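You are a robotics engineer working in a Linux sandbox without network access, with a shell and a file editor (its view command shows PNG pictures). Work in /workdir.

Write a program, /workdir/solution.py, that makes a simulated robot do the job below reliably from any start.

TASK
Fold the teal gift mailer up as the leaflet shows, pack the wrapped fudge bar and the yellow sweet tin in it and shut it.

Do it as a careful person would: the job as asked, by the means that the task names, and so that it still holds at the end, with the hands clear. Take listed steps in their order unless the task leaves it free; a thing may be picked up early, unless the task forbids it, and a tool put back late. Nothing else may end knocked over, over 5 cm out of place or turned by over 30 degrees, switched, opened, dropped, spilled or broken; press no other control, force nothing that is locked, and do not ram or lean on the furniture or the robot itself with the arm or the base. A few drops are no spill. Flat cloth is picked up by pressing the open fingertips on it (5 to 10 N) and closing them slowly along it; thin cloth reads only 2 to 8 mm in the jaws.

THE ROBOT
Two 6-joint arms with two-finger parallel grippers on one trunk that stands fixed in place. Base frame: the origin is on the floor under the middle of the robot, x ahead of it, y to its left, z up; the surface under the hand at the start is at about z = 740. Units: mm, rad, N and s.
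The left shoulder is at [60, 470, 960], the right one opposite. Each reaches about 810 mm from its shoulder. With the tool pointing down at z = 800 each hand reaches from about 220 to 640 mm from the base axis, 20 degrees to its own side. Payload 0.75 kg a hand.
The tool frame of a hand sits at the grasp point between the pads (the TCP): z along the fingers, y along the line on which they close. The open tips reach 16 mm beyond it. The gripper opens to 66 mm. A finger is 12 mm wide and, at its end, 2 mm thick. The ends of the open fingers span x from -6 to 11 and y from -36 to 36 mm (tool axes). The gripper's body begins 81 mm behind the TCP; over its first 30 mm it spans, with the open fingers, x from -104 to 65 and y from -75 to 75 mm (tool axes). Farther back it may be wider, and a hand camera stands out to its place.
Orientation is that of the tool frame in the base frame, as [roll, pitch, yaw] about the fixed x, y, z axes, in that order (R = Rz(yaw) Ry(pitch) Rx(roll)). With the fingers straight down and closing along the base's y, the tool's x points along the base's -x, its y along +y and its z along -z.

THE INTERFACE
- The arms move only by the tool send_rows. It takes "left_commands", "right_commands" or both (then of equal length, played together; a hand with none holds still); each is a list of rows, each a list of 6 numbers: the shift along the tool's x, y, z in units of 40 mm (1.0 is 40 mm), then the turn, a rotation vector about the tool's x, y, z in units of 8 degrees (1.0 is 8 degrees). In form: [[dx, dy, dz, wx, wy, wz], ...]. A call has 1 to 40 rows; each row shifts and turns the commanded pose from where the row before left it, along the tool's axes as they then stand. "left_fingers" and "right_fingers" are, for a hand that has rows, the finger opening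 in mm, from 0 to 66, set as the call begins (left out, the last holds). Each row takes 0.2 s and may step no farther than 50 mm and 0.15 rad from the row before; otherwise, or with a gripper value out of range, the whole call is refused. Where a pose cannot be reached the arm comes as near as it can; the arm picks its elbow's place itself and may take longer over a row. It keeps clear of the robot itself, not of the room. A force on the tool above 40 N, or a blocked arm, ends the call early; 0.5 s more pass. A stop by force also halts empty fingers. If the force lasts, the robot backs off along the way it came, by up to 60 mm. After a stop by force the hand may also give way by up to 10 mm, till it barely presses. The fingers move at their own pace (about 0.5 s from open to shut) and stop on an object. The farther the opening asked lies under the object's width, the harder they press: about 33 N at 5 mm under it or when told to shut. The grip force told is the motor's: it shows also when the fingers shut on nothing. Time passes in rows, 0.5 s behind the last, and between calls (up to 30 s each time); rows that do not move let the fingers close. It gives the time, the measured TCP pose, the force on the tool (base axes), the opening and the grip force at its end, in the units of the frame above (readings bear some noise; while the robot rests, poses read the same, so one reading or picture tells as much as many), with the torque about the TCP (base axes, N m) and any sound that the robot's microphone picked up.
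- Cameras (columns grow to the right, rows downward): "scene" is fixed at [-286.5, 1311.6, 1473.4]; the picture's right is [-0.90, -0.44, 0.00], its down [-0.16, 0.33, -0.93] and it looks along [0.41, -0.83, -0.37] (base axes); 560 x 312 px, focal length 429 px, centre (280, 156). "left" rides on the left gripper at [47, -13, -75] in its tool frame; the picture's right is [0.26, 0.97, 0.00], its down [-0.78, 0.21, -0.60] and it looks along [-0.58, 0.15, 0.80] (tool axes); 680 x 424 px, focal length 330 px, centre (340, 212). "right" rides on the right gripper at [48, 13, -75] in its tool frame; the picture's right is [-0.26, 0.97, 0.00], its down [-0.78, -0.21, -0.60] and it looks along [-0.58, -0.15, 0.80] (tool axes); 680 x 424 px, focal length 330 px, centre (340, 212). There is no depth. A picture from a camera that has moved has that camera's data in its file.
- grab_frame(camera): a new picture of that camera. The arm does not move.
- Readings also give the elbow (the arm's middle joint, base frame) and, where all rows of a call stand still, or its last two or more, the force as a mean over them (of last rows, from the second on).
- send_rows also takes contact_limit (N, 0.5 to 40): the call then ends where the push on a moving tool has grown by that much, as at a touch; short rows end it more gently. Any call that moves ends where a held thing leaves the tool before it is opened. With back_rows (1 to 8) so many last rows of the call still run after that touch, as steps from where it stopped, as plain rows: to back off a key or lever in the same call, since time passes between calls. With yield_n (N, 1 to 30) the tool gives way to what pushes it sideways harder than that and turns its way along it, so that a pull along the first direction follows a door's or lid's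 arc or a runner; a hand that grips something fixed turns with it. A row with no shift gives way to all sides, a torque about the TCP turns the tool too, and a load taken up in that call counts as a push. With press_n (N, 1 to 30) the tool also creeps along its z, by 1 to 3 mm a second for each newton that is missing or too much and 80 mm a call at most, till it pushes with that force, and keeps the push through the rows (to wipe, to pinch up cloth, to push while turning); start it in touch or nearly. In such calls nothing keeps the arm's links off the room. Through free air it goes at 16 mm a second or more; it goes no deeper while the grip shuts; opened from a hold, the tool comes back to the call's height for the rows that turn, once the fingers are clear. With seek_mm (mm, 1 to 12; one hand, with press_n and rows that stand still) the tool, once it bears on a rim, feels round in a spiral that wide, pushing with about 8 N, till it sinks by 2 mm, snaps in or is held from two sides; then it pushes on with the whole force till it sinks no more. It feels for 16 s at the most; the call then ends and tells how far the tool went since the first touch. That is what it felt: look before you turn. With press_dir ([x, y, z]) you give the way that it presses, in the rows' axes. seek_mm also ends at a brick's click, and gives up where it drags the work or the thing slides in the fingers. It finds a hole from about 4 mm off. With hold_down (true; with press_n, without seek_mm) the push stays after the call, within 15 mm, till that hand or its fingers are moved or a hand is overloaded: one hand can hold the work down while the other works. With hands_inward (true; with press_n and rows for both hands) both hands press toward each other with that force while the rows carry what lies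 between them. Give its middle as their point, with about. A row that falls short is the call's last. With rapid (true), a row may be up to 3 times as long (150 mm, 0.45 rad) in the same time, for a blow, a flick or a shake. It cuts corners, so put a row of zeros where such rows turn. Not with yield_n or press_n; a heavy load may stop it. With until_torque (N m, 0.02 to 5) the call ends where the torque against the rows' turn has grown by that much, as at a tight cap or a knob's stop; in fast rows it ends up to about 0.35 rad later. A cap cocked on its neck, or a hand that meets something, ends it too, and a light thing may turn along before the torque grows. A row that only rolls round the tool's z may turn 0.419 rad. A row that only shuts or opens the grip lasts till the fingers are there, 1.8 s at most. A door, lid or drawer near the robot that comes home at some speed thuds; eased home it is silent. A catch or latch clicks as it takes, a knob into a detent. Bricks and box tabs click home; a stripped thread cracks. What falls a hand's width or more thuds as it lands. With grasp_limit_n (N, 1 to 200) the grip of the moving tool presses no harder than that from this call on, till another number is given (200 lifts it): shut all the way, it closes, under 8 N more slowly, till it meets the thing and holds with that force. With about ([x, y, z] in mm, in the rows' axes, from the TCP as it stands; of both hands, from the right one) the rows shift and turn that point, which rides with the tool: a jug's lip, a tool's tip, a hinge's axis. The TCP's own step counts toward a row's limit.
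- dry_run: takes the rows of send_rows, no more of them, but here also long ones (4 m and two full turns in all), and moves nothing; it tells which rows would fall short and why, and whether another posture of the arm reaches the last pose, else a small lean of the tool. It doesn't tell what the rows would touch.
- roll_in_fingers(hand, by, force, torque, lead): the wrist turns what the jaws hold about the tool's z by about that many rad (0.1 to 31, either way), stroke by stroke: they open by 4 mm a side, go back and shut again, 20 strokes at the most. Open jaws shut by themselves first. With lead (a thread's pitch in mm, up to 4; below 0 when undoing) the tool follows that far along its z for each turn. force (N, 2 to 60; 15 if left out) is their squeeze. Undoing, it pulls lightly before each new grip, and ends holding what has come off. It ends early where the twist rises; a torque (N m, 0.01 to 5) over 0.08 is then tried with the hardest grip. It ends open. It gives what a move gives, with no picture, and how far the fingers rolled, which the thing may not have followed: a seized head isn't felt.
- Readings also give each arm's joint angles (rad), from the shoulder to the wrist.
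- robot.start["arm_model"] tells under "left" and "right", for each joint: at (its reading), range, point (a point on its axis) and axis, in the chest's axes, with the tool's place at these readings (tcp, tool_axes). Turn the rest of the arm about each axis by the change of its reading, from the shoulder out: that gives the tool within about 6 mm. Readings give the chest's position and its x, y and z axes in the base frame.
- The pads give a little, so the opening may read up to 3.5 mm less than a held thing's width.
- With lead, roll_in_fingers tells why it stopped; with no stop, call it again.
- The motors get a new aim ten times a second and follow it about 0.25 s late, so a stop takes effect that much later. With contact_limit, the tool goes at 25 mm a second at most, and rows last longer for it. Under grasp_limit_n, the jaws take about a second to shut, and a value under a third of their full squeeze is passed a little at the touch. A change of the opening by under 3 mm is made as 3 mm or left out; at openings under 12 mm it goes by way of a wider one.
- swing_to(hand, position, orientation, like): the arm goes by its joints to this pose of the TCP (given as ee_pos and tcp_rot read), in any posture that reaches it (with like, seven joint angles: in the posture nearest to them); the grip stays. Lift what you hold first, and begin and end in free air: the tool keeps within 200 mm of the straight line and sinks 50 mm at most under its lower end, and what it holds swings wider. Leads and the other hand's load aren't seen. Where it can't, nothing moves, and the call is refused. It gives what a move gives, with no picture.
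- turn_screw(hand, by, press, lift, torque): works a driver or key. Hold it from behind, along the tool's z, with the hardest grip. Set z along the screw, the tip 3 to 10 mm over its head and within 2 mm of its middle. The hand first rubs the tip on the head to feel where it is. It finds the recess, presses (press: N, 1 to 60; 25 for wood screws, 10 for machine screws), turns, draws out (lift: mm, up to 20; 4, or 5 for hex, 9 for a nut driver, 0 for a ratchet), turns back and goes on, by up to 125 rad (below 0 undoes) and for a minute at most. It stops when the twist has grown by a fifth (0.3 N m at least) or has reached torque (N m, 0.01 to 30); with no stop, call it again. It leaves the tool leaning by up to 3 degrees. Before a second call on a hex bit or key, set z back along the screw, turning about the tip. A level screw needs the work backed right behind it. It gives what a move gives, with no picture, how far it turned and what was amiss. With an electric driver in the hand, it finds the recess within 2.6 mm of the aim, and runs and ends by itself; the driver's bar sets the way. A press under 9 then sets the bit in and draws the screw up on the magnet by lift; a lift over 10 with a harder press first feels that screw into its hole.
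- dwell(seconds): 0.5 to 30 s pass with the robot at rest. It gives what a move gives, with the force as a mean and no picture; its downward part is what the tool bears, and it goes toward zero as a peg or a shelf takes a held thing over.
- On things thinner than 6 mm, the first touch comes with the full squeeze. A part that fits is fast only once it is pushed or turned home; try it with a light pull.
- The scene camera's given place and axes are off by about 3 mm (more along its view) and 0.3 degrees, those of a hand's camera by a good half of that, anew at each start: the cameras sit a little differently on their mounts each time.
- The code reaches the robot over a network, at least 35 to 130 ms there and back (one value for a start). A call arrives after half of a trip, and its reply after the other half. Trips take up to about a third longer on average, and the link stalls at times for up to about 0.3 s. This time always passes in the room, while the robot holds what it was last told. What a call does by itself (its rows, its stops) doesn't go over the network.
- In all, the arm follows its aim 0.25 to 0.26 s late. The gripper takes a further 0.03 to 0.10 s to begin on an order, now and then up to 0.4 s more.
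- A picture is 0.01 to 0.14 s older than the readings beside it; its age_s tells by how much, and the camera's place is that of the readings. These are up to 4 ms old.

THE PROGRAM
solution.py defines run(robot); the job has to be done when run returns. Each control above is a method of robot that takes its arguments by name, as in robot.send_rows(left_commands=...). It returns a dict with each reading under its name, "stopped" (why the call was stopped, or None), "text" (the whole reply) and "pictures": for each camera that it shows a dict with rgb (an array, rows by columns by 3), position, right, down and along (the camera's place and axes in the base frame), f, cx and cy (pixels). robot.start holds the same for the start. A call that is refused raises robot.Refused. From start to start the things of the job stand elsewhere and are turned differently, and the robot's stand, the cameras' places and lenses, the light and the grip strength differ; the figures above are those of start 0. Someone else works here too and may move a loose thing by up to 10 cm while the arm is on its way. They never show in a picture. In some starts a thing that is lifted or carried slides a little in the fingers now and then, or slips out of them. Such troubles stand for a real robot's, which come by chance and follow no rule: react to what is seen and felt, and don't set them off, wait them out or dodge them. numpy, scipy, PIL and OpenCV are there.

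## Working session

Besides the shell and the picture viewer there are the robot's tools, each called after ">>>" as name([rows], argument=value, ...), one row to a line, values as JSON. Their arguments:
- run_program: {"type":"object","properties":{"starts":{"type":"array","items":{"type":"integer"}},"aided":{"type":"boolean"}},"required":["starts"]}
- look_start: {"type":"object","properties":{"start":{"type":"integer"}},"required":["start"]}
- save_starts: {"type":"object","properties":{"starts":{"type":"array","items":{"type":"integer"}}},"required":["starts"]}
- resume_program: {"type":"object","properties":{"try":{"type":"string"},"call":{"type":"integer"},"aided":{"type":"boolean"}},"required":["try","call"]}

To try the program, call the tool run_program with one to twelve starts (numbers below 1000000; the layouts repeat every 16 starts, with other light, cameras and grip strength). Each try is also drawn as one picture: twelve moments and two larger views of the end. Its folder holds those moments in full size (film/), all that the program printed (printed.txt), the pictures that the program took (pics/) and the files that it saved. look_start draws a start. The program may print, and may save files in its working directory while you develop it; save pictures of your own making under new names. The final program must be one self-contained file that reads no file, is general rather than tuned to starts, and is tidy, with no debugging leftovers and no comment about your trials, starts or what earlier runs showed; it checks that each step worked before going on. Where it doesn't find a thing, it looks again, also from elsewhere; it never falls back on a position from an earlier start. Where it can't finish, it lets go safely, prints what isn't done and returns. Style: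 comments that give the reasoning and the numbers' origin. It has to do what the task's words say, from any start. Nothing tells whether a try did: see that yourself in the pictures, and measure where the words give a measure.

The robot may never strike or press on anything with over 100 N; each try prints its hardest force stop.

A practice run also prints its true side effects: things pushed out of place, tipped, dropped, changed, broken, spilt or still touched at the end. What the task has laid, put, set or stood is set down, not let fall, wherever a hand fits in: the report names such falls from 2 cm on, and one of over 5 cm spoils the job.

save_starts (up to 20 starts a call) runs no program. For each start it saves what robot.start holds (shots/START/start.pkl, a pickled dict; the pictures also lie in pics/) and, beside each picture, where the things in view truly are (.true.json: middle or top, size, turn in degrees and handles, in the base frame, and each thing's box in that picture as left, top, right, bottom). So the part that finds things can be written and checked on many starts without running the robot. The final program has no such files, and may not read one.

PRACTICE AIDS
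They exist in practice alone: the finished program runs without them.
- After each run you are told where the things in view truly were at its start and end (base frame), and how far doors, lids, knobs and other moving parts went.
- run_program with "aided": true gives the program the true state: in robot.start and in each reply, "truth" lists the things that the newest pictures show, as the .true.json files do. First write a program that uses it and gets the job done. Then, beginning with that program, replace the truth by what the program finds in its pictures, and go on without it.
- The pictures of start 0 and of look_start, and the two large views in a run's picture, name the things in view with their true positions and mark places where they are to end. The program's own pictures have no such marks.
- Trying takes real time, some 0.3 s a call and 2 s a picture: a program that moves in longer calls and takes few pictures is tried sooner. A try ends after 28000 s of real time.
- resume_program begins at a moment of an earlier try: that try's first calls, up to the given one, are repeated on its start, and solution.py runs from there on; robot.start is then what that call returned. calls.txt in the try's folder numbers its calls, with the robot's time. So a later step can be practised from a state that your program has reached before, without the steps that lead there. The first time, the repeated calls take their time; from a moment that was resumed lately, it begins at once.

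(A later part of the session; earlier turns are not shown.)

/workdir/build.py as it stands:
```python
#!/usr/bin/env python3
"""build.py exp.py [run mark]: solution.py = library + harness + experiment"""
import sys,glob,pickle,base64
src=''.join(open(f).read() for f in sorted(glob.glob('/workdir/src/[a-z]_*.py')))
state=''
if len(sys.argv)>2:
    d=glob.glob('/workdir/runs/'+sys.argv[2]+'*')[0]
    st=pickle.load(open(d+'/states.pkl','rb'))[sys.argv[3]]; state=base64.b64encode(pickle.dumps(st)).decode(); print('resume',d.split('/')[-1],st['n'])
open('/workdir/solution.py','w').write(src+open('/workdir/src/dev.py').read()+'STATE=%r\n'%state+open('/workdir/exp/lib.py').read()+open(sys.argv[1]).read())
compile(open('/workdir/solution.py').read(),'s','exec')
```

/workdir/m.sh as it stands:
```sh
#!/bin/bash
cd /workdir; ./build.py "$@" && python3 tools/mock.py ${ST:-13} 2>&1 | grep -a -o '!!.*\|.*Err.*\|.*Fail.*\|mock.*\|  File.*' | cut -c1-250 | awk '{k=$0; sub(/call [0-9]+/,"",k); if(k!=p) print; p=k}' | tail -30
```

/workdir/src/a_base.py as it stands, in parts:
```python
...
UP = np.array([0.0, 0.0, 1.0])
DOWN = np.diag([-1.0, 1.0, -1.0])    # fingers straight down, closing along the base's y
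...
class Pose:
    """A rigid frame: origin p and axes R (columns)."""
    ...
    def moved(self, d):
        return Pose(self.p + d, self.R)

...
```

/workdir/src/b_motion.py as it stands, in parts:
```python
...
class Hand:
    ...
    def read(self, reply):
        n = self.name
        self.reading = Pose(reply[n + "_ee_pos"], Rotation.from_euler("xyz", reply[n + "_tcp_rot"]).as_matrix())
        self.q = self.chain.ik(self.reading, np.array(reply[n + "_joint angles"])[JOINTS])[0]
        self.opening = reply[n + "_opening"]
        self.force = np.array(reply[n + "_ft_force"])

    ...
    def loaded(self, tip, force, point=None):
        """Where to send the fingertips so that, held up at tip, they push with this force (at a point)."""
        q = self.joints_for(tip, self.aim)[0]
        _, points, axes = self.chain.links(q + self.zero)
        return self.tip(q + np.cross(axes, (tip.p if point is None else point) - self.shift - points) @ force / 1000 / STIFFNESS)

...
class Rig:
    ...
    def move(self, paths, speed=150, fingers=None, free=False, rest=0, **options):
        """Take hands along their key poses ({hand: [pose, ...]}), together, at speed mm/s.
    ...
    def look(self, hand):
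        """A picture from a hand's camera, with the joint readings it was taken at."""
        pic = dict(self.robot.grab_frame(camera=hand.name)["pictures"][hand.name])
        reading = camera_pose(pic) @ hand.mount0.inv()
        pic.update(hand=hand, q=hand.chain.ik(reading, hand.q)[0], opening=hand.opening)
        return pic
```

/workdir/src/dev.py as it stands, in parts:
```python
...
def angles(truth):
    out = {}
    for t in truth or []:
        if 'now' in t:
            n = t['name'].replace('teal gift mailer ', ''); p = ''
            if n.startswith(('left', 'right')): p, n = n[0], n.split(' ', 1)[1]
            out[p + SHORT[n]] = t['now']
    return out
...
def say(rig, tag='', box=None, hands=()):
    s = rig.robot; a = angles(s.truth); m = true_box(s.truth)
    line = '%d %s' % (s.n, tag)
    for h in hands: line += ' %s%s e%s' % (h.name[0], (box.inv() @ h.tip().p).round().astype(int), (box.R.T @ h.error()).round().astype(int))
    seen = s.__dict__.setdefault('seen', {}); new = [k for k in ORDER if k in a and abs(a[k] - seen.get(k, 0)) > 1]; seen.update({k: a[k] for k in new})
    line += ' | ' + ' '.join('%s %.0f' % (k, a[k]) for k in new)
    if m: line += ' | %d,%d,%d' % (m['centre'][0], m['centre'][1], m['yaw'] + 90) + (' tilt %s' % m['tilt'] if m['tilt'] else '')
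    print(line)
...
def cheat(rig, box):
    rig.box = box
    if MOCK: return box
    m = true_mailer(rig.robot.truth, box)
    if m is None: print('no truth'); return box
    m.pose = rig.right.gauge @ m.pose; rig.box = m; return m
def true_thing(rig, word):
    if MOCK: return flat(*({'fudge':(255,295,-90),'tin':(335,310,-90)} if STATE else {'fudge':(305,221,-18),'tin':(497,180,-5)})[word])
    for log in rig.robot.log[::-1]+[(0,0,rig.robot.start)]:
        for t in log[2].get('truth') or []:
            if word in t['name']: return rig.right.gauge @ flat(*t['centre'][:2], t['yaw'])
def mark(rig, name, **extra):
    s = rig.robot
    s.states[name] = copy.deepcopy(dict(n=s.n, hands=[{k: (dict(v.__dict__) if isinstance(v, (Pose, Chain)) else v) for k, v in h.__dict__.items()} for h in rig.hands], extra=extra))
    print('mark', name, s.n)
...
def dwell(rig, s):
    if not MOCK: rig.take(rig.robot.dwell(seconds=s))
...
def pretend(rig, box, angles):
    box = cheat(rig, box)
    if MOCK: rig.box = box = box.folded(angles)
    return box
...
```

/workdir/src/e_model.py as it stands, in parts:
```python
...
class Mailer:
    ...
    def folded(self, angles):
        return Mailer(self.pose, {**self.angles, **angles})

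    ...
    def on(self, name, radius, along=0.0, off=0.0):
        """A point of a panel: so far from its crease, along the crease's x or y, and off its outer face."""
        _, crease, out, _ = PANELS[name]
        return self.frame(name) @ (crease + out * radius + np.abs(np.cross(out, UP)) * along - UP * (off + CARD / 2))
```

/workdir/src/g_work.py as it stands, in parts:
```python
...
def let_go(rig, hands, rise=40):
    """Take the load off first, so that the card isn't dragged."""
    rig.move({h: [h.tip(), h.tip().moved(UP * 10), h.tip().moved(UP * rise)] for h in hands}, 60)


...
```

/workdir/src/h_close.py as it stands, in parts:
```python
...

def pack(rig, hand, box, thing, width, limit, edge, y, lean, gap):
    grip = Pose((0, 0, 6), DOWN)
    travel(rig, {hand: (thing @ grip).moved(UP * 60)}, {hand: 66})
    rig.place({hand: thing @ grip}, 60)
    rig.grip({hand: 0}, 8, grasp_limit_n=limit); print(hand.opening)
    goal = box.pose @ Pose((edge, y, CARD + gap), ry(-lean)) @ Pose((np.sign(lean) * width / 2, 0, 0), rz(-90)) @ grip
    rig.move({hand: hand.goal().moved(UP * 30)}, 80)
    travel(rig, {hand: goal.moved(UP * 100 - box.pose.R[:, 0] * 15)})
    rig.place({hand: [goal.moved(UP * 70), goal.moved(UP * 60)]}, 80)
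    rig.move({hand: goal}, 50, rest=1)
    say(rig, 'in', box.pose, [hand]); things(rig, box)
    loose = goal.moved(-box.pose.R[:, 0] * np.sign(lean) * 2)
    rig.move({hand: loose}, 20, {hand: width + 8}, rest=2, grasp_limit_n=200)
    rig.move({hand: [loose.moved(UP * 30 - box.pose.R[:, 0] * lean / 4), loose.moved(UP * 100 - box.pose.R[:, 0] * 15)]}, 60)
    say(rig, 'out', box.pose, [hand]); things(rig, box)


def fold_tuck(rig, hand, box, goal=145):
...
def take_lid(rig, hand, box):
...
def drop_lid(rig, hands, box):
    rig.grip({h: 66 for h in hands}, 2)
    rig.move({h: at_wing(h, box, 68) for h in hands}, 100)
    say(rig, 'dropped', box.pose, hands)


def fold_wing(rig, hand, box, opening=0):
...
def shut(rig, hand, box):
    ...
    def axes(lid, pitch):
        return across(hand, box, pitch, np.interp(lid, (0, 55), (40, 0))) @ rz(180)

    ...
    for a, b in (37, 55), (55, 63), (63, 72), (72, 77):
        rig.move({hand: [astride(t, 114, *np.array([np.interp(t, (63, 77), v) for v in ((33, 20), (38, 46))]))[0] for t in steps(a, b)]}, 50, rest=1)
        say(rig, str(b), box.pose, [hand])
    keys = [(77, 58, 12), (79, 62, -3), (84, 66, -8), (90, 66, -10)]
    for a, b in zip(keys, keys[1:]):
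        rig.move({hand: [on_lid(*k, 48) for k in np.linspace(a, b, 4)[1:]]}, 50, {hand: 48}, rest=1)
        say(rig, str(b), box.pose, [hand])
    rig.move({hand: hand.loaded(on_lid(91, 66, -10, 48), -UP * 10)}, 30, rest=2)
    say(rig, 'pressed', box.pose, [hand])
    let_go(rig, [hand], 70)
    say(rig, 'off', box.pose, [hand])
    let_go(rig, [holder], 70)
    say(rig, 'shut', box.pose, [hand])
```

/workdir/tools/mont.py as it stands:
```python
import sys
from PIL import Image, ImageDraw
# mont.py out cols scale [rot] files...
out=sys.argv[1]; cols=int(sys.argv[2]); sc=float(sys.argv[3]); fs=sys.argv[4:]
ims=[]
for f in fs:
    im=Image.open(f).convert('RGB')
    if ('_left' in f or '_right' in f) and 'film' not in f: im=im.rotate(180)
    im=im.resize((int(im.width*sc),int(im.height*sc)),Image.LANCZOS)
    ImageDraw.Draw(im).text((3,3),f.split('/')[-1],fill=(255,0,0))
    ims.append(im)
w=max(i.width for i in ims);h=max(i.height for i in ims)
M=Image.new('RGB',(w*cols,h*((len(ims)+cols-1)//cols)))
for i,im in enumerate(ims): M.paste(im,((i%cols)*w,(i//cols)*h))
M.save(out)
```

>>> resume_program(try="046_start13", call=372, aided=true)

```text
start 13: the program ran to its end; ended at 995 s after 23 calls; force stops 0; side effects: none; picture: runs/047_start13/film.png
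truly, at the start (base frame, mm): teal gift mailer middle [327.0, -157.0, 741.0], turned -77.0 degrees; wrapped fudge bar middle [303.0, 149.0, 749.0], turned 3.0 degrees; teal gift mailer inside top [331.0, -156.0, 743.0], turned -77.0 degrees; yellow sweet tin middle [497.0, 104.0, 749.0], turned 19.0 degrees; teal gift mailer left inner wall middle [285.0, 24.0, 741.0], turned to 0.0 degrees (shut 90.0, open 0.0); teal gift mailer left wall top middle [293.0, -8.0, 741.0], turned to 0.0 degrees (shut 90.0, open 0.0); teal gift mailer left back ear middle [383.0, -33.0, 741.0], turned to 0.0 degrees (shut 90.0, open 0.0); teal gift mailer left outer wall middle [300.0, -41.0, 741.0], turned to -0.0 degrees (shut 90.0, open 0.0); teal gift mailer right outer wall middle [354.0, -273.0, 741.0], turned to -0.0 degrees (shut 90.0, open 0.0); teal gift mailer right wall top middle [361.0, -306.0, 741.0], turned to 0.0 degrees (shut 90.0, open 0.0); teal gift mailer right back ear middle [432.0, -244.0, 741.0], turned to 0.0 degrees (shut 90.0, open 0.0); teal gift mailer right inner wall middle [369.0, -338.0, 741.0], turned to 0.0 degrees (shut 90.0, open 0.0); teal gift mailer left lid wing middle [467.0, -23.0, 741.0], turned to 0.0 degrees (shut 90.0, open 0.0); teal gift mailer right front ear middle [271.0, -281.0, 741.0], turned to -0.0 degrees (shut 90.0, open 0.0); teal gift mailer back wall middle [409.0, -138.0, 741.0], turned to -0.0 degrees (shut 90.0, open 0.0); teal gift mailer left front ear middle [222.0, -70.0, 741.0], turned to -0.0 degrees (shut 90.0, open 0.0)
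truly, at the end (base frame, mm): teal gift mailer middle [383.0, 78.0, 741.0], turned -94.0 degrees; teal gift mailer right wall top middle [377.0, -7.0, 803.0], turned to 81.3 degrees (shut 90.0, open 0.0); teal gift mailer right lid wing middle [376.0, 2.0, 788.0], turned to 90.8 degrees (shut 90.0, open 0.0); teal gift mailer right outer wall middle [377.0, -10.0, 772.0], turned to 89.6 degrees (shut 90.0, open 0.0); teal gift mailer right inner wall middle [377.0, -3.0, 774.0], turned to 98.0 degrees (shut 90.0, open 0.0); teal gift mailer lid middle [385.0, 78.0, 810.0], turned to 80.8 degrees (shut 90.0, open 0.0); teal gift mailer tuck flap middle [333.0, 82.0, 791.0], turned to 97.4 degrees (shut 90.0, open 0.0); teal gift mailer left wall top middle [390.0, 163.0, 803.0], turned to 86.9 degrees (shut 90.0, open 0.0); teal gift mailer front wall middle [330.0, 82.0, 772.0], turned to 89.5 degrees (shut 90.0, open 0.0); teal gift mailer back wall middle [436.0, 74.0, 772.0], turned to 90.6 degrees (shut 90.0, open 0.0); teal gift mailer left outer wall middle [390.0, 166.0, 772.0], turned to 89.5 degrees (shut 90.0, open 0.0)
truly, parts that move: teal gift mailer left inner wall turns from 90 (shut) to 0 (open) degrees: 0 at the start, 0 to 117.2 on the way, 92.5 at the end; teal gift mailer left wall top turns from 90 (shut) to 0 (open) degrees: 0 at the start, 0 to 99.2 on the way, 86.9 at the end; teal gift mailer left back ear turns from 90 (shut) to 0 (open) degrees: 0 at the start, 0 to 0 on the way, 0 at the end; teal gift mailer left outer wall turns from 90 (shut) to 0 (open) degrees: -0 at the start, -0 to 90.4 on the way, 89.5 at the end; teal gift mailer right outer wall turns from 90 (shut) to 0 (open) degrees: -0 at the start, -0 to 90.4 on the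 way, 89.6 at the end; teal gift mailer right wall top turns from 90 (shut) to 0 (open) degrees: 0 at the start, 0 to 82.1 on the way, 81.3 at the end; teal gift mailer right back ear turns from 90 (shut) to 0 (open) degrees: 0 at the start, 0 to 0 on the way, 0 at the end; teal gift mailer right inner wall turns from 90 (shut) to 0 (open) degrees: 0 at the start, 0 to 99.9 on the way, 98 at the end
378 (0, 88, -38) l[ 28  17 170] e[1 2 0] | FW 90 BW 91 LID 1 TF 73 lO 90 lT 87 lI 92 rO 90 rT 81 rI 98 rFE 90 rW 91 | 380,78,-5
379 (17, 82, -35) l[  5  17 161] e[3 2 1] | LID 16 | 380,78,-5
380 (35, 66, -18) l[-12  17 132] e[4 2 5] | LID 30 TF 75 | 380,78,-5
381 astride l[ -8  13 122] e[-1 -2  6] | TF 115 | 374,79,-2
41.231441204329776 41.4
382 55 l[-20  11 101] e[ 0 -4  6] | LID 48 | 377,78,-2
383 63 l[-24  10  92] e[ 1 -5  8] | LID 55 | 379,77,-3
384 72 l[-25  10  81] e[ 0 -5  6] | LID 67 TF 106 | 383,77,-4
   STOP 385 stopped in row 3 (left hand): the held thing left the tool; the commanded pose is now the measured one
386 77 l[-26  11  73] e[-1 -4  3] | LID 76 TF 101 | 385,76,-5
387 (79, 62, -3) l[-28  14  78] e[ 4 -1  3] |  | 384,77,-4
388 (84, 66, -8) l[-30  14  77] e[ 6 -1  4] | LID 79 TF 99 | 383,78,-4
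389 (90, 66, -10) l[-30  14  77] e[ 7 -1 10] |  | 383,78,-4
390 pressed l[-29  14  76] e[11 -5 21] | LID 81 TF 98 | 383,78,-4
391 off l[-26  16 145] e[ 3  1 -1] |  | 383,78,-4
392 shut l[-26  16 146] e[3 1 0] |  | 383,78,-4
393 end |  | 383,78,-4
{'rT': 81.3, 'rW': 90.8, 'rO': 89.6, 'rI': 98.0, 'rFE': 89.5, 'LID': 80.8, 'TF': 97.4, 'lT': 86.9, 'FW': 89.5, 'lI': 92.5, 'BW': 90.6, 'lO': 89.5}
```

```bash
cd /workdir; python3 - <<'E'
s=open('src/h_close.py').read()
s=s.replace('''def pack(rig, hand, box, thing, width, limit, edge, y, lean, gap):
    grip = Pose((0, 0, 6), DOWN)''','''def pack(rig, hand, box, thing, width, limit, edge, y, lean, gap, along=0):
    grip = Pose((-along, 0, 6), DOWN)''')
s=s.replace('''    say(rig, 'pressed', box.pose, [hand])
    let_go(rig, [hand], 70)
    say(rig, 'off', box.pose, [hand])
    let_go(rig, [holder], 70)''','''    say(rig, 'pressed', box.pose, [hand])
    let_go(rig, [hand], 30)
    say(rig, 'off', box.pose, [hand])
    home = Pose(box.folded({"lid": 90}).on("lid", 92, 0), axes(90, 0))
    rig.move({hand: home.moved(UP * 40)}, fingers={hand: 0})
    rig.move({hand: [home, hand.loaded(home, -UP * 14)]}, 30, rest=2)
    say(rig, 'home', box.pose, [hand])
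    let_go(rig, [hand], 70)
    let_go(rig, [holder], 70)''')
open('src/h_close.py','w').write(s)
E
cat > exp/e23.py <<'E'
def experiment(rig,box):
    L,R=rig.hands
    tin,fudge=true_thing(rig,'tin'),true_thing(rig,'fudge')
    box=cheat(rig,box)
    pack(rig,L,box,tin,46,15,4,-24,20,1)
    box=cheat(rig,box)
    pack(rig,L,box,fudge,36,3,-4,11,-9,4,11)
    box=cheat(rig,box)
    rig.look(L)
    mark(rig,'packed',box=box)
    take_lid(rig,R,box)
    box=cheat(rig,box)
    fold_tuck(rig,L,box)
    box=pretend(rig,box,{'tuck':83})
    mark(rig,'tuck',box=box)
    fold_wing(rig,L,box,9)
    drop_lid(rig,[R],box)
    box=pretend(rig,box,{('wing',1):170})
    mark(rig,'wing',box=box)
    fold_wing(rig,R,box,0)
    drop_lid(rig,[L,R],box)
    box=pretend(rig,box,{('wing',1):92,('wing',-1):92})
    mark(rig,'wings',box=box)
    shut(rig,L,box)
    dwell(rig,20); say(rig,'end'); print(angles(rig.robot.truth))
    rig.look(L); rig.look(R)
E
./m.sh exp/e23.py 046 open
```

```text
resume 046_start13 316
!! call 326 {'left fingers platform': 10}
!! call 327 {'left fingers platform': 5, 'left rail platform': -10}
!! call 328 {'left rail platform': -10}
!! call 329 {'left rail platform': 3}
mock time 139 s, 390 calls
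```

>>> resume_program(try="046_start13", call=316, aided=true)

```text
start 13: the program ran to its end; ended at 932 s after 56 calls; force stops 0; side effects: none; picture: runs/048_start13/film.png
truly, at the start (base frame, mm): teal gift mailer middle [327.0, -157.0, 741.0], turned -77.0 degrees; wrapped fudge bar middle [303.0, 149.0, 749.0], turned 3.0 degrees; teal gift mailer inside top [331.0, -156.0, 743.0], turned -77.0 degrees; yellow sweet tin middle [497.0, 104.0, 749.0], turned 19.0 degrees; teal gift mailer left inner wall middle [285.0, 24.0, 741.0], turned to 0.0 degrees (shut 90.0, open 0.0); teal gift mailer left wall top middle [293.0, -8.0, 741.0], turned to 0.0 degrees (shut 90.0, open 0.0); teal gift mailer left back ear middle [383.0, -33.0, 741.0], turned to 0.0 degrees (shut 90.0, open 0.0); teal gift mailer left outer wall middle [300.0, -41.0, 741.0], turned to -0.0 degrees (shut 90.0, open 0.0); teal gift mailer right outer wall middle [354.0, -273.0, 741.0], turned to -0.0 degrees (shut 90.0, open 0.0); teal gift mailer right wall top middle [361.0, -306.0, 741.0], turned to 0.0 degrees (shut 90.0, open 0.0); teal gift mailer right back ear middle [432.0, -244.0, 741.0], turned to 0.0 degrees (shut 90.0, open 0.0); teal gift mailer right inner wall middle [369.0, -338.0, 741.0], turned to 0.0 degrees (shut 90.0, open 0.0); teal gift mailer left lid wing middle [467.0, -23.0, 741.0], turned to 0.0 degrees (shut 90.0, open 0.0); teal gift mailer right front ear middle [271.0, -281.0, 741.0], turned to -0.0 degrees (shut 90.0, open 0.0); teal gift mailer back wall middle [409.0, -138.0, 741.0], turned to -0.0 degrees (shut 90.0, open 0.0); teal gift mailer left front ear middle [222.0, -70.0, 741.0], turned to -0.0 degrees (shut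 90.0, open 0.0)
truly, at the end (base frame, mm): teal gift mailer middle [358.0, 90.0, 741.0], turned -117.0 degrees; wrapped fudge bar middle [339.0, 107.0, 752.0], turned -115.0 degrees; teal gift mailer inside top [361.0, 88.0, 743.0], turned -117.0 degrees; yellow sweet tin middle [366.0, 59.0, 752.0], turned -118.0 degrees; teal gift mailer right lid wing middle [365.0, -26.0, 854.0], turned to 1.5 degrees (shut 90.0, open 0.0); teal gift mailer left lid wing middle [425.0, 136.0, 857.0], turned to 102.9 degrees (shut 90.0, open 0.0); teal gift mailer left wall top middle [397.0, 165.0, 803.0], turned to 86.9 degrees (shut 90.0, open 0.0); teal gift mailer left outer wall middle [398.0, 168.0, 772.0], turned to 89.6 degrees (shut 90.0, open 0.0); teal gift mailer left inner wall middle [395.0, 162.0, 773.0], turned to 92.4 degrees (shut 90.0, open 0.0); teal gift mailer lid middle [411.0, 62.0, 854.0], turned to -9.3 degrees (shut 90.0, open 0.0); teal gift mailer right wall top middle [318.0, 14.0, 803.0], turned to 82.0 degrees (shut 90.0, open 0.0); teal gift mailer right outer wall middle [317.0, 11.0, 772.0], turned to 89.6 degrees (shut 90.0, open 0.0); teal gift mailer tuck flap middle [396.0, 70.0, 917.0], turned to 72.4 degrees (shut 90.0, open 0.0); teal gift mailer right inner wall middle [320.0, 18.0, 773.0], turned to 97.2 degrees (shut 90.0, open 0.0); teal gift mailer back wall middle [405.0, 65.0, 772.0], turned to 90.8 degrees (shut 90.0, open 0.0); teal gift mailer right front ear middle [292.0, 28.0, 771.0], turned to 89.5 degrees (shut 90.0, open 0.0)
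truly, parts that move: teal gift mailer left inner wall turns from 90 (shut) to 0 (open) degrees: 0 at the start, 0 to 117.2 on the way, 92.4 at the end; teal gift mailer left wall top turns from 90 (shut) to 0 (open) degrees: 0 at the start, 0 to 99.2 on the way, 86.9 at the end; teal gift mailer left back ear turns from 90 (shut) to 0 (open) degrees: 0 at the start, 0 to 0 on the way, 0 at the end; teal gift mailer left outer wall turns from 90 (shut) to 0 (open) degrees: -0 at the start, -0 to 90.4 on the way, 89.6 at the end; teal gift mailer right outer wall turns from 90 (shut) to 0 (open) degrees: -0 at the start, -0 to 89.6 on the way, 89.6 at the end; teal gift mailer right wall top turns from 90 (shut) to 0 (open) degrees: 0 at the start, 0 to 82.1 on the way, 82 at the end; teal gift mailer right back ear turns from 90 (shut) to 0 (open) degrees: 0 at the start, 0 to 0 on the way, 0 at the end; teal gift mailer right inner wall turns from 90 (shut) to 0 (open) degrees: 0 at the start, 0 to 99.9 on the way, 97.2 at the end
 2] | TF 15 | 375,80,-6
      bar [-142.  195.    9.] -85 0
      tin [ 27. -25.  12.] -90 0
36.1
335 in l[-19  20  18] e[ 2 -2  2] |  | 375,80,-6
      bar [-18.   9.  22.] -89 9
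      tin [ 25. -24.  12.] -90 0
337 out l[-32  23 117] e[2 1 2] |  | 375,80,-6
      bar [-18.   9.  12.] -89 0
      tin [ 25. -23.  12.] -90 0
mark packed 338
342 lid held r[ 83 -53 114] e[ 2 -1  1] | LID -28 | 376,80,-6
1.8
343 upright r[ 58 -54 122] e[ 5 -2  2] | BW 90 LID -2 TF 4 | 380,80,-7
347 pinched l[ 55  52 201] e[ 1  0 -1] |  | 381,80,-8
1.8
348 50 l[ 28  52 190] e[-1  0  1] | LID -0 TF 46 | 382,80,-7
349 90 l[ 19  51 168] e[-1 -1  1] | TF 86 | 383,79,-7
350 120 l[ 23  51 150] e[-2 -1  1] | TF 116 | 383,79,-8
351 145 l[ 33  51 138] e[-2 -1  1] | TF 141 lW -14 | 383,79,-8
353 off l[  0 144 173] e[-1 -1 -1] | TF 73 lW -1 | 381,79,-7 tilt 1
mark tuck 353
356 30 l[ 70 117 122] e[5 6 2] | LID -1 lW 15 | 374,80,-4 tilt 1
357 60 l[ 57 106 122] e[ 6 10  2] | lW 37 | 372,80,-3 tilt 1
358 95 l[ 50  81 122] e[5 7 1] | lW 92 | 374,79,-4 tilt 1
359 125 l[ 53  59 122] e[1 4 2] | lW 132 | 376,79,-5 tilt 1
360 pinched l[ 51  52 122] e[-2  0  2] | lW 167 | 382,78,-7 tilt 1
8.7
362 dropped r[  54 -145  120] e[1 0 0] | LID -4 | 381,78,-6 tilt 1
mark wing 362
366 30 r[  70 -112  119] e[ 2 -1  0] | LID -6 lW 171 rW 4 | 372,86,-14 tilt 1
367 60 r[ 56 -98 121] e[ 3 -2  1] | LID -5 lW 172 rW 8 | 370,91,-19 tilt 1
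368 95 r[ 55 -78 122] e[ 7 -4  2] | LID -3 rW 10 | 369,93,-21 tilt 1
369 125 r[ 63 -59 122] e[ 7 -5  2] | rW 7 | 368,94,-22 tilt 1
370 pinched r[ 56 -52 121] e[-1  0  1] | LID -5 rW 2 | 368,90,-18
0.0
372 dropped l[ 58 146 122] e[1 1 2] r[  57 -145  121] e[1 0 1] | LID -9 lW 103 | 358,90,-27
mark wings 372
Traceback (most recent call last):
  File "solution.py", line 1422, in run
    try: experiment(rig, **extra)
         ~~~~~~~~~~^^^^^^^^^^^^^^
  File "solution.py", line 1490, in experiment
    shut(rig,L,box)
    ~~~~^^^^^^^^^^^
  File "solution.py", line 1285, in shut
    travel(rig, {holder: hold.moved(UP * 40), hand: backed(on_lid(*keys[0]), 70)}, {holder: 0, hand: 66})
    ~~~~~~^^^^^^^^^^^^^^^^^^^^^^^^^^^^^^^^^^^^^^^^^^^^^^^^^^^^^^^^^^^^^^^^^^^^^^^^^^^^^^^^^^^^^^^^^^^^^^^
  File "solution.py", line 866, in travel
    way = route(rig, hand, poses[hand], max([hand.opening, *opening.values()]))
  File "solution.py", line 811, in route
    raise Failed("the %s hand cannot reach %s" % (hand.name, np.round(tip.p)))
<run_path>.Failed: the right hand cannot reach [322.  18. 847.]
```

```bash
cd /workdir; cat > exp/e24.py <<'E'
def experiment(rig,box):
    L,R=rig.hands
    fold_wing(rig,L,box,0)
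    drop_lid(rig,[R],box)
    box=pretend(rig,box,{('wing',1):170})
    mark(rig,'wing',box=box)
    fold_wing(rig,R,box,0)
    drop_lid(rig,[L,R],box)
    box=pretend(rig,box,{('wing',1):92,('wing',-1):92})
    mark(rig,'wings',box=box)
    shut(rig,L,box)
    dwell(rig,20); say(rig,'end'); print(angles(rig.robot.truth))
    rig.look(L); rig.look(R)
E
./m.sh exp/e24.py 048 tuck
```

```text
resume 048_start13 353
mock time 66 s, 395 calls
```

>>> resume_program(try="048_start13", call=353, aided=true)

```text
start 13: the program ran to its end; ended at 1004 s after 48 calls; force stops 0; side effects: none; picture: runs/049_start13/film.png
truly, at the start (base frame, mm): teal gift mailer middle [327.0, -157.0, 741.0], turned -77.0 degrees; wrapped fudge bar middle [303.0, 149.0, 749.0], turned 3.0 degrees; teal gift mailer inside top [331.0, -156.0, 743.0], turned -77.0 degrees; yellow sweet tin middle [497.0, 104.0, 749.0], turned 19.0 degrees; teal gift mailer left inner wall middle [285.0, 24.0, 741.0], turned to 0.0 degrees (shut 90.0, open 0.0); teal gift mailer left wall top middle [293.0, -8.0, 741.0], turned to 0.0 degrees (shut 90.0, open 0.0); teal gift mailer left back ear middle [383.0, -33.0, 741.0], turned to 0.0 degrees (shut 90.0, open 0.0); teal gift mailer left outer wall middle [300.0, -41.0, 741.0], turned to -0.0 degrees (shut 90.0, open 0.0); teal gift mailer right outer wall middle [354.0, -273.0, 741.0], turned to -0.0 degrees (shut 90.0, open 0.0); teal gift mailer right wall top middle [361.0, -306.0, 741.0], turned to 0.0 degrees (shut 90.0, open 0.0); teal gift mailer right back ear middle [432.0, -244.0, 741.0], turned to 0.0 degrees (shut 90.0, open 0.0); teal gift mailer right inner wall middle [369.0, -338.0, 741.0], turned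 to 0.0 degrees (shut 90.0, open 0.0); teal gift mailer left lid wing middle [467.0, -23.0, 741.0], turned to 0.0 degrees (shut 90.0, open 0.0); teal gift mailer right front ear middle [271.0, -281.0, 741.0], turned to -0.0 degrees (shut 90.0, open 0.0); teal gift mailer back wall middle [409.0, -138.0, 741.0], turned to -0.0 degrees (shut 90.0, open 0.0); teal gift mailer left front ear middle [222.0, -70.0, 741.0], turned to -0.0 degrees (shut 90.0, open 0.0)
truly, at the end (base frame, mm): teal gift mailer right wall top middle [379.0, -2.0, 803.0], turned to 81.4 degrees (shut 90.0, open 0.0); teal gift mailer right lid wing middle [381.0, 7.0, 778.0], turned to 91.2 degrees (shut 90.0, open 0.0); teal gift mailer right outer wall middle [379.0, -5.0, 772.0], turned to 89.6 degrees (shut 90.0, open 0.0); teal gift mailer right inner wall middle [380.0, 2.0, 774.0], turned to 97.9 degrees (shut 90.0, open 0.0); teal gift mailer lid middle [384.0, 83.0, 800.0], turned to 91.3 degrees (shut 90.0, open 0.0); teal gift mailer front wall middle [330.0, 86.0, 772.0], turned to 89.2 degrees (shut 90.0, open 0.0); teal gift mailer tuck flap middle [333.0, 86.0, 771.0], turned to 88.2 degrees (shut 90.0, open 0.0); teal gift mailer left wall top middle [388.0, 168.0, 803.0], turned to 86.9 degrees (shut 90.0, open 0.0); teal gift mailer back wall middle [437.0, 80.0, 772.0], turned to 91.2 degrees (shut 90.0, open 0.0); teal gift mailer left outer wall middle [389.0, 171.0, 772.0], turned to 89.6 degrees (shut 90.0, open 0.0)
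truly, parts that move: teal gift mailer left inner wall turns from 90 (shut) to 0 (open) degrees: 0 at the start, 0 to 92.5 on the way, 92.5 at the end; teal gift mailer left wall top turns from 90 (shut) to 0 (open) degrees: 0 at the start, 0 to 87.1 on the way, 86.9 at the end; teal gift mailer left back ear turns from 90 (shut) to 0 (open) degrees: 0 at the start, 0 to 0 on the way, 0 at the end; teal gift mailer left outer wall turns from 90 (shut) to 0 (open) degrees: -0 at the start, -0 to 89.6 on the way, 89.6 at the end; teal gift mailer right outer wall turns from 90 (shut) to 0 (open) degrees: -0 at the start, -0 to 90.4 on the way, 89.6 at the end; teal gift mailer right wall top turns from 90 (shut) to 0 (open) degrees: 0 at the start, 0 to 82.1 on the way, 81.4 at the end; teal gift mailer right back ear turns from 90 (shut) to 0 (open) degrees: 0 at the start, 0 to 0 on the way, 0 at the end; teal gift mailer right inner wall turns from 90 (shut) to 0 (open) degrees: 0 at the start, 0 to 97.9 on the way, 97.9 at the end
356 30 l[ 70 117 122] e[6 6 2] | BW 91 LID -1 TF 73 lO 90 lT 87 lI 92 lFE 90 lW 15 rO 90 rT 82 rI 97 | 374,80,-4 tilt 1
357 60 l[ 58 106 122] e[ 7 10  2] | lW 36 | 373,80,-3 tilt 1
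358 95 l[ 51  81 122] e[6 7 2] | lW 92 | 374,79,-4 tilt 1
359 125 l[ 55  59 122] e[2 5 2] | lW 133 | 376,79,-5 tilt 1
360 pinched l[ 52  52 122] e[-1  0  2] | lW 172 | 382,78,-7 tilt 1
5.3
362 dropped r[  52 -145  121] e[0 0 0] |  | 382,77,-6 tilt 1
mark wing 362
366 30 r[  74 -115  119] e[ 8 -5  0] | LID -2 rW 23 | 381,76,-6 tilt 1
367 60 r[  61 -103  119] e[ 9 -6 -1] | rW 51 | 381,77,-7 tilt 1
368 95 r[ 54 -79 119] e[ 7 -5 -1] | rW 94 | 382,77,-7 tilt 1
369 125 r[ 58 -58 119] e[ 4 -4 -1] | rW 130 | 382,77,-6 tilt 1
370 pinched r[ 54 -53 119] e[ 0 -1 -1] | rW 172 | 384,77,-5 tilt 1
5.3
372 dropped l[ 56 146 121] e[2 2 1] r[  56 -145  120] e[2 0 0] | LID -10 lW 103 rW 91 | 384,78,-5
mark wings 372
381 (0, 88, -38) l[ 29  16 171] e[2 1 1] | FW 90 LID 0 | 384,78,-5
382 (17, 82, -35) l[  5  16 163] e[3 1 3] | LID 16 | 384,78,-5
383 (35, 66, -18) l[-11  16 132] e[5 1 5] | LID 29 TF 76 | 384,78,-5
384 astride l[ -8  13 122] e[-1 -2  7] | LID 31 TF 115 | 379,80,-2
41.231441204329705 41.4
385 55 l[-21  11 100] e[-1 -4  6] | LID 50 | 379,80,-2
386 63 l[-26  11  90] e[-1 -4  7] | LID 58 | 379,80,-2
387 72 l[-26   9  82] e[-2 -6  7] | BW 90 LID 66 | 380,80,-2
   STOP 388 stopped in row 3 (left hand): the held thing left the tool; the commanded pose is now the measured one
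389 77 l[-27   9  74] e[-2 -6  4] | LID 75 TF 113 | 382,80,-3
390 (79, 62, -3) l[-28  14  80] e[ 4 -1  4] | BW 91 TF 101 | 385,82,-3
391 (84, 66, -8) l[-31  14  77] e[ 6 -1  4] | LID 79 TF 99 | 384,82,-3
392 (90, 66, -10) l[-32  14  71] e[ 5 -1  4] | LID 85 TF 94 | 384,83,-3
393 pressed l[-32  15  64] e[ 8 -4 10] | LID 91 TF 88 | 384,83,-3
394 off l[-30  17  94] e[ 3  1 -1] |  | 384,83,-3
396 home l[-38   0  59] e[ 7 -7 13] |  | 384,83,-3
398 shut l[-37   0 130] e[2 0 1] |  | 384,83,-3
399 end |  | 384,83,-3
{'rT': 81.4, 'rW': 91.2, 'rO': 89.6, 'rI': 97.9, 'LID': 91.3, 'FW': 89.2, 'TF': 88.2, 'lT': 86.9, 'lW': 103.0, 'BW': 91.2, 'lFE': 89.5, 'lI': 92.5}
```

```bash
cd /workdir; ls runs/049_start13/pics runs/049_start13/film; python3 tools/mont.py /tmp/m.png 2 1 runs/049_start13/film/11*.png runs/049_start13/pics/*left.png runs/049_start13/pics/*right.png
```

```text
runs/049_start13/film:
00_827s.png
01_827s.png
02_871s.png
03_871s.png
04_871s.png
05_918s.png
06_918s.png
07_966s.png
08_966s.png
09_966s.png
10_1004s.png
11_1004s.png

runs/049_start13/pics:
467_left.json
467_left.png
468_right.json
468_right.png
```

View /tmp/m.png

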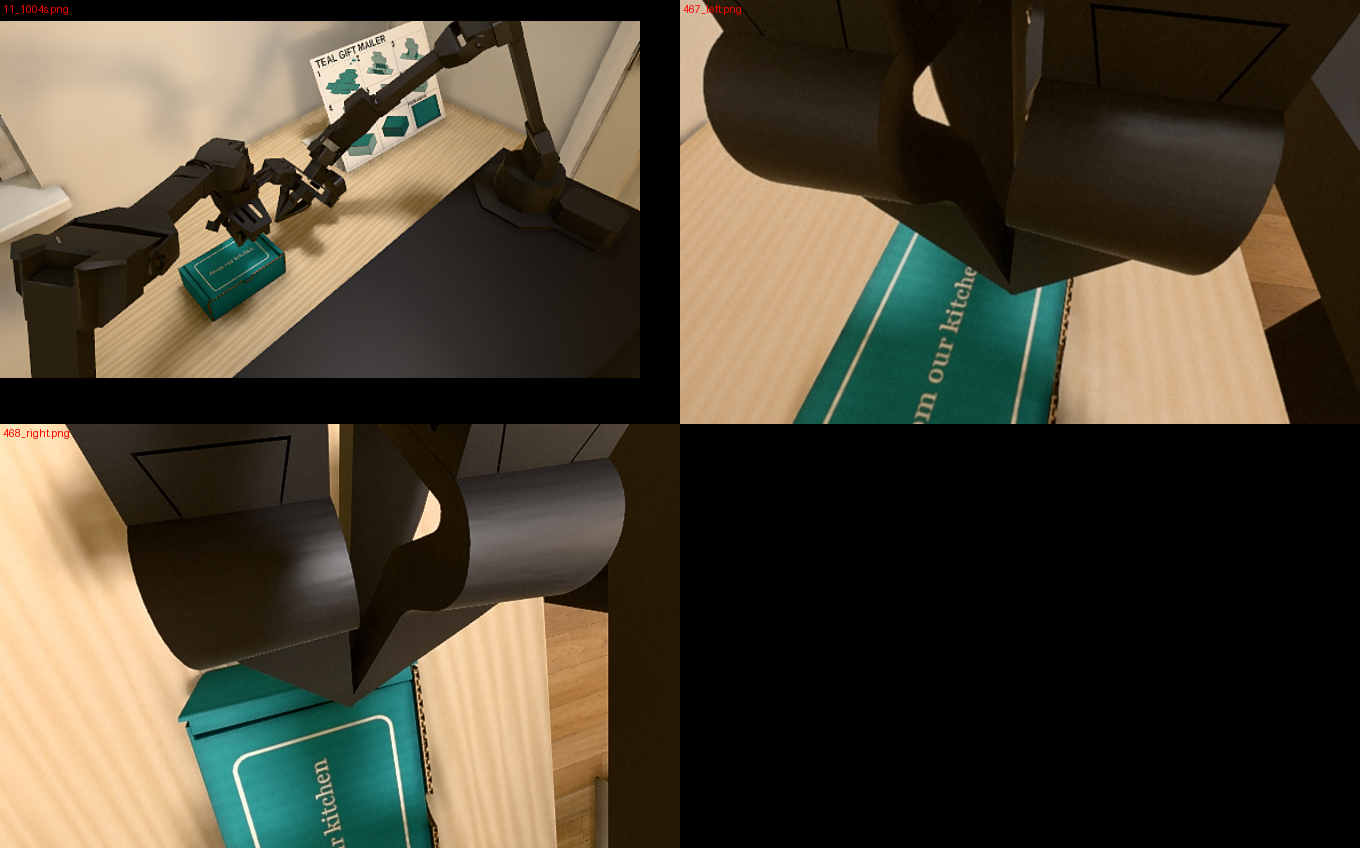

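```bash
cd /workdir; mkdir -p bak/049; cp -r src exp bak/049/; cat src/c_blank.py src/d_survey.py
```

```text
# ---------------------------------------------------------------- the flat blank
# The mailer's frame: origin under the middle of its floor, x toward the lid, y to the left.

CARD = 2.8
# Left half of the blank's outline in mm, measured in rectified pictures.
HALF_OUTLINE = np.array([
    (272, 0), (272, 50), (270.3, 58), (265.6, 65.1), (258.4, 69.8), (250, 71.5), (218.5, 71.5), (218.5, 76.7),
    (211.5, 76.7), (194, 128), (161.5, 128), (150, 120.5), (140, 113), (130, 103), (122, 91), (118, 80),
    (117.5, 76.7), (114.2, 76.7), (114.2, 85), (112, 85), (111, 109), (97.5, 133), (60, 133), (56.5, 129),
    (56.5, 85), (54.3, 85), (54.3, 149.3), (50.3, 149.3), (50.3, 156), (48, 215), (-48, 215), (-50.3, 156),
    (-50.3, 149.3), (-54.3, 149.3), (-54.3, 85), (-56.5, 85), (-56.5, 129), (-60, 133), (-97.5, 133),
    (-111, 109), (-112, 85), (-114.2, 85), (-114.2, 10), (-107, 7), (-104, 0)], float)
OUTLINE = np.vstack([HALF_OUTLINE, (HALF_OUTLINE * (1, -1))[-2:0:-1]])


def tealness(rgb):
    """About 0.5 on the card and -0.2 on the wood, whatever the light."""
    f = rgb.astype("f4") + 6
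    return (f[..., 1] + f[..., 2] - 2 * f[..., 0]) / f.sum(-1)


def project(points, camera, pic):
    """Pixels (array indices) and depths of points, for a camera pose in their frame."""
    c = (np.asarray(points, float) - camera.p) @ camera.R
    depth = np.maximum(c[..., 2:], 1.0)
    return c[..., :2] / depth * pic["f"] + (pic["cx"] - 0.5, pic["cy"] - 0.5), c[..., 2]


def rays(pixels, pic):
    uv = (np.asarray(pixels, float) + 0.5 - (pic["cx"], pic["cy"])) / pic["f"]
    return np.c_[uv, np.ones(len(uv))]


def on_plane(directions, camera, height):
    d = directions @ camera.R.T
    return camera.p + d * ((height - camera.p[2]) / np.minimum(d[:, 2], -0.05))[:, None]


def pixels_of(mask, most):
    v, u = np.nonzero(mask)
    pick = np.linspace(0, len(u) - 1, min(most, len(u))).astype(int)
    return np.c_[u[pick], v[pick]]


def finger_corners(sign, opening):
    """Corners of a finger's hull in the tool frame, measured with the other hand's camera."""
    out = []
    for z, x0, x1, y0, y1 in ((16, -2, 8.5, 0, 1.5), (-40, -19, 22, 3.5, 22), (-68, -28, 32, 5, 27)):
        out += [(x, sign * (opening / 2 + y), z) for x in (x0, x1) for y in (y0, y1)]
    return np.array(out)


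def finger_mask(pic, margin=9):
    """Where a hand camera's own fingers hide the view."""
    mask = np.zeros(pic["rgb"].shape[:2], "u1")
    if "hand" in pic:
        for sign in (1, -1):
            uv, _ = project(finger_corners(sign, pic["opening"]), pic["hand"].mount, pic)
            cv2.fillConvexPoly(mask, cv2.convexHull(np.clip(uv, -5000, 5000).astype("i4")), 1)
        mask = cv2.dilate(mask, cv2.getStructuringElement(cv2.MORPH_ELLIPSE, (2 * margin + 1,) * 2))
    return mask > 0


def card_and_wood(pic):
    """Masks of the mailer (without the leaflet's small drawings) and of what clearly is not card."""
    soft = cv2.GaussianBlur(pic["rgb"], (0, 0), 1.2)
    teal, bright, seen = tealness(soft), soft.max(-1), ~finger_mask(pic)
    card = ndi.binary_opening((teal > 0.25) & (bright > 30) & seen, np.ones((3, 3)))
    labels, _ = ndi.label(card)
    sizes = np.bincount(labels.ravel())
    sizes[0] = 0
    return (sizes > 0.1 * sizes.max())[labels] & card, (teal < -0.05) & (bright > 50) & seen


def outline_distance():
    """Signed distance to the blank's outline, as a function of points in its frame."""
    mask = np.zeros((900, 900), "u1")
    cv2.fillPoly(mask, [np.round((OUTLINE[:, ::-1] + 450) * 16).astype("i4")], 1, shift=4)
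    field = ndi.distance_transform_edt(1 - mask) - ndi.distance_transform_edt(mask)
    return lambda p: ndi.map_coordinates(field, (p[:, :2] + 450).T, order=1, mode="nearest")


DISTANCE = outline_distance()


def blank_rays(pic):
    """Rays through the card's rim, through the card, and through the wood around it."""
    card, wood = card_and_wood(pic)
    rim = card & ~ndi.binary_erosion(card, border_value=1) & ndi.binary_dilation(wood, iterations=4)
    around = wood & (ndi.distance_transform_edt(~card) < 40)
    return [rays(pixels_of(m, n), pic) for m, n in ((rim, 300), (card, 200), (around, 200))]


def misfit(rim, card, wood):
    return np.r_[DISTANCE(rim), np.maximum(DISTANCE(card), 0), np.minimum(DISTANCE(wood), 0)]


def search_blank(pic, camera):
    """Best pose of the flat blank for one picture, from no guess; with its mean misfit in mm."""
    points = [on_plane(r, camera, TABLE + CARD) for r in blank_rays(pic)]
    if len(points[0]) < 100:
        return None, np.inf
    middle = np.median(points[1], 0)

    def residual(x):
        back = flat(*x).inv()
        return misfit(*(back @ p for p in points))

    seeds = [(*(middle - rz(yaw) @ (dx, dy, 0))[:2], yaw)
             for yaw in range(-180, 180, 12) for dx in range(-60, 181, 30) for dy in range(-120, 121, 30)]
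    seeds.sort(key=lambda x: np.minimum(np.abs(residual(x)), 40).mean())
    fits = [least_squares(residual, x, loss="cauchy", f_scale=6, max_nfev=25).x for x in seeds[:5]]
    scores = [np.minimum(np.abs(residual(x)), 20).mean() for x in fits]
    return flat(*fits[int(np.argmin(scores))]), min(scores)


def nudged(camera, x):
    """A camera pose shifted by x[:3] mm and turned by x[3:] / 300 rad, which moves the view alike."""
    return Pose(camera.p + x[:3], rot(x[3:] / 300) @ camera.R)


def rim_points(step=3.0):
    points, normals = [], []
    for a, b in zip(OUTLINE, np.roll(OUTLINE, -1, 0)):
        along, length = unit(b - a), np.linalg.norm(b - a)
        for u in np.arange(2, length - 1.9, step):
            points.append((*(a + along * u), CARD))
            normals.append((along[1], -along[0], 0))
    return np.array(points), np.array(normals)


def find_rim(pic, camera, points, normals, reach):
    """Where card turns to wood along each normal, within reach pixels of where it is expected."""
    uv, depth = project(points, camera, pic)
    along = project(points + np.cross(normals, UP), camera, pic)[0] - uv
    across = np.c_[along[:, 1], -along[:, 0]] / np.maximum(np.linalg.norm(along, axis=1), 1e-6)[:, None]
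    across *= np.sign(((project(points + normals, camera, pic)[0] - uv) * across).sum(1))[:, None]
    steps = np.arange(-reach - 3, reach + 3.01, 0.5)
    grid = (uv[:, None] + across[:, None] * steps[:, None]).astype("f4")
    line = cv2.remap(cv2.GaussianBlur(pic["rgb"].astype("f4"), (0, 0), 0.7), grid, None, cv2.INTER_LINEAR)
    hidden = cv2.remap(finger_mask(pic).astype("u1"), grid, None, cv2.INTER_NEAREST, borderValue=1).any(1)
    teal, colour = tealness(line), line[..., 1:].mean(-1) - line[..., 0]
    half = (colour[:, :2].mean(1) + colour[:, -2:].mean(1)) / 2
    k, i = np.argmax(colour < half[:, None], 1).clip(1), np.arange(len(uv))
    offset = steps[k - 1] + 0.5 * (colour[i, k - 1] - half) / (colour[i, k - 1] - colour[i, k] + 1e-6)
    good = (depth > 0) & ~hidden & (teal[:, 0] > 0.2) & (teal[:, -1] < 0) & (np.abs(offset) <= reach)
    return points[good], (uv + across * offset[:, None])[good], across[good]


def view_of_blank(pic, camera):
    """Refine a camera pose in the flat blank's frame. Returns it with its whitening matrix, or None."""
    directions = blank_rays(pic)
    if len(directions[0]) < 100:
        return None

    def rough(x):
        cam = nudged(camera, x)
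        return np.r_[misfit(*(on_plane(d, cam, CARD) for d in directions)), x[:3] / 5, x[3:] / 8]

    x = np.zeros(6)
    for scale in (20, 6, 2):
        x = least_squares(rough, x, loss="cauchy", f_scale=scale, x_scale=5, max_nfev=25).x
    camera = nudged(camera, x)
    for reach in (8, 4, 2.5):
        points, found, across = find_rim(pic, camera, *rim_points(), reach)
        if len(points) < 100:
            return None
        fit = least_squares(lambda x: ((project(points, nudged(camera, x), pic)[0] - found) * across).sum(1),
                            np.zeros(6), loss="cauchy", f_scale=reach / 5)
        camera = nudged(camera, fit.x)
    if np.median(np.abs(fit.fun)) > 0.8:
        return None
    # Errors along one edge go together, so they count as 1.5 px each; the readings add 0.5 mm.
    spread = np.linalg.inv(fit.jac.T @ fit.jac + 1e-4 * np.eye(6)) * 1.5 ** 2 + np.diag([0.25] * 3 + [0.1] * 3)
    return camera, np.linalg.cholesky(np.linalg.inv(spread)).T


# Likely size of an arm's errors: six joint zeros, the camera's shift and turn on its mount (the
# task sheet's figures), and the shift of the arm's foot.
ERROR_SPREAD = np.r_[np.radians([1, 0.7, 0.7, 3, 3, 3]), [2] * 3, np.radians([0.25] * 3), [2.5] * 2]


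def fit_arms(hands, views, breaks):
    """Fit joint zeros, camera mounts and the blank's poses to views (picture, camera, whitening).

    The blank lies anew from each view in breaks on. Returns its last pose and the misfit of the whole.
    """
    def apply(x):
        for hand, y in zip(hands, x[:28].reshape(2, 14) * ERROR_SPREAD):
            hand.zero, hand.shift = y[:6], vec(y[12], y[13], 0)
            hand.mount = Pose(hand.mount0.p + y[6:9], rot(y[9:12]) @ hand.mount0.R)
        return [flat(*b) for b in x[28:].reshape(-1, 3)]

    def residual(x):
        blanks, out = apply(x), []
        for i, (pic, seen, whiten) in enumerate(views):
            camera = blanks[np.searchsorted(breaks, i, "right")].inv() @ pic["hand"].camera(pic["q"])
            out.append(whiten @ np.r_[camera.p - seen.p, 300 * rotvec(camera.R @ seen.R.T)])
        return np.r_[np.ravel(out), x[:28]]

    guesses = [camera_pose(views[i][0]) @ views[i][1].inv() for i in [0] + breaks]
    start = np.r_[np.zeros(28), np.ravel([(*g.p[:2], g.yaw()) for g in guesses])]
    fit = least_squares(residual, start, method="lm", ftol=1e-3)
    return apply(fit.x)[-1], 2 * fit.cost


def calibrate(hands, views):
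    """Calibrate the arms, allowing for the blank having been moved between two views."""
    breaks, cost = [], fit_arms(hands, views, [])[1]
    while cost > 9 * len(views) and len(breaks) < 2:       # six numbers a view, each off by about 1
        tries = [sorted(breaks + [i]) for i in range(1, len(views)) if i not in breaks]
        costs = [fit_arms(hands, views, t)[1] for t in tries]
        if min(costs) > cost - 30:
            break
        breaks, cost = tries[int(np.argmin(costs))], min(costs)
    blank, cost = fit_arms(hands, views, breaks)
    print("calibration", len(views), breaks, round(cost))
    return blank, cost / len(views)


# ---------------------------------------------------------------- finding the blank, calibrating the arms

AIRSPACE = (250, -270, 860), (450, 200, 1050)     # for looking round: clear of the robot's platform and the leaflet


def parked(hand):
    """Out of the other hand's way, high enough for the lid and the leaflet."""
    return Pose((300, hand.side * 300 - 80, 1030), DOWN)


def viewpoint(hand, target, R, distance):
    """The fingertip pose with axes R whose camera looks at target from so far."""
    camera = target - R @ hand.mount.R[:, 2] * distance
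    return Pose(camera + R @ (TIP - hand.mount.p), R)


def overlook(hand, target, distance, yaw=0):
    """The steepest view of target that the arm reaches."""
    for pitch in (30, 20, 10, 0, -10, -20):
        pose = viewpoint(hand, target, rz(yaw) @ ry(pitch) @ DOWN, distance)
        pose.p = np.clip(pose.p, *AIRSPACE)
        q, err = hand.solve(pose)
        if err < 0.5 and q[2] > 0.3:
            break
    return hand.tip(q)


def find_blank(rig):
    """A first idea of where the blank lies: the scene camera tells the right hand where to look."""
    scene = rig.robot.start["pictures"]["scene"]
    guess, _ = search_blank(scene, camera_pose(scene))
    spots = [vec(380, y, TABLE) for y in (-150, 0, -280)]      # a sweep over the table, if that fails
    for spot in ([guess @ (40, 0, 0)] if guess else []) + spots:
        pose = overlook(rig.right, spot, 370)
        rig.move({rig.left: rig.left.arc(parked(rig.left)), rig.right: rig.right.arc(pose)}, free=True, rest=2)
        pic = rig.look(rig.right)
        found, score = search_blank(pic, rig.right.camera(pic["q"]))
        if score < 5 and card_and_wood(pic)[0].sum() > 25000:     # half of the blank, at this distance
            return found
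    raise Failed("the mailer was not found")


def plan_views(hand, target, count):
    """Joint angles of the views of target that together tell the most about the arm's errors."""
    options = []
    for yaw in range(-105, 106, 30):
        for pitch in (-25, 0, 25, 50):
            for roll in (-40, -15, 15, 40):
                R = rz(yaw) @ ry(pitch) @ rx(roll) @ DOWN
                pose = viewpoint(hand, target, R, 270)
                pose.p = np.clip(pose.p, *AIRSPACE)
                camera = Pose(pose @ -TIP, R) @ hand.mount
                sight = (target - camera.p) @ camera.R
                if sight[2] < 0.95 * np.linalg.norm(sight) or unit(target - camera.p)[2] > -0.62:
                    continue
                q, err = hand.solve(pose)
                wrist = hand.chain.links(q)[1][4]
                if err < 0.5 and q[2] > 0.35 and abs(q[3]) < 1.7 and q[4] > 0.4 and abs(q[5]) < 2.6 and wrist[2] > 950:
                    options.append((q, view_jacobian(hand, q, target)))
    knowledge, chosen = np.eye(14), []
    while options and len(chosen) < count:
        best = max(range(len(options)), key=lambda i: np.linalg.slogdet(knowledge + options[i][1].T @ options[i][1])[1])
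        q, jac = options.pop(best)
        knowledge += jac.T @ jac
        chosen.append(q)
    tour = [hand.aim]
    while chosen:
        tour.append(chosen.pop(int(np.argmin([np.abs(q - tour[-1]).max() for q in chosen]))))
    return tour[1:]


def view_jacobian(hand, q, target):
    """How each of an arm's errors shifts (mm) and turns (0.3 degrees) the target in the camera's eyes."""
    tool, points, axes = hand.chain.links(q)
    eye, none = tool @ hand.mount.p, np.zeros(3)
    columns = [np.r_[np.cross(a, target - p), a] for p, a in zip(points, axes)]
    columns += [np.r_[a, none] for a in tool.R.T] + [np.r_[np.cross(a, target - eye), a] for a in tool.R.T]
    columns += [np.r_[a, none] for a in np.eye(3)[:2]]
    return np.array(columns).T * ERROR_SPREAD * np.repeat([1, 200], 3)[:, None]


def survey(rig):
    """Calibrate both arms on the flat blank and return its pose."""
    for _ in range(3):
        blank, views = find_blank(rig), []
        for hand in (rig.right, rig.left):
            other = rig.other(hand)
            rig.move({other: other.arc(parked(other))}, 200, free=True)
            for q in plan_views(hand, blank @ (35, 0, 0), 7):
                rig.move({hand: hand.arc(hand.tip(q), lowest=850)}, 200, free=True, rest=3)
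                pic = rig.look(hand)
                camera = hand.camera(pic["q"])
                view = view_of_blank(pic, blank.inv() @ camera)
                if view is None:                         # it may have been moved
                    found = search_blank(pic, camera)[0]
                    view = found and view_of_blank(pic, found.inv() @ camera)
                    blank = found if view else blank
                if view:
                    views.append((pic, *view))
        if all(sum(v[0]["hand"] is h for v in views) >= 5 for h in rig.hands):
            blank, misfit_per_view = calibrate(rig.hands, views)
            if misfit_per_view < 20:
                return blank
    raise Failed("the arms could not be calibrated on the blank")
```

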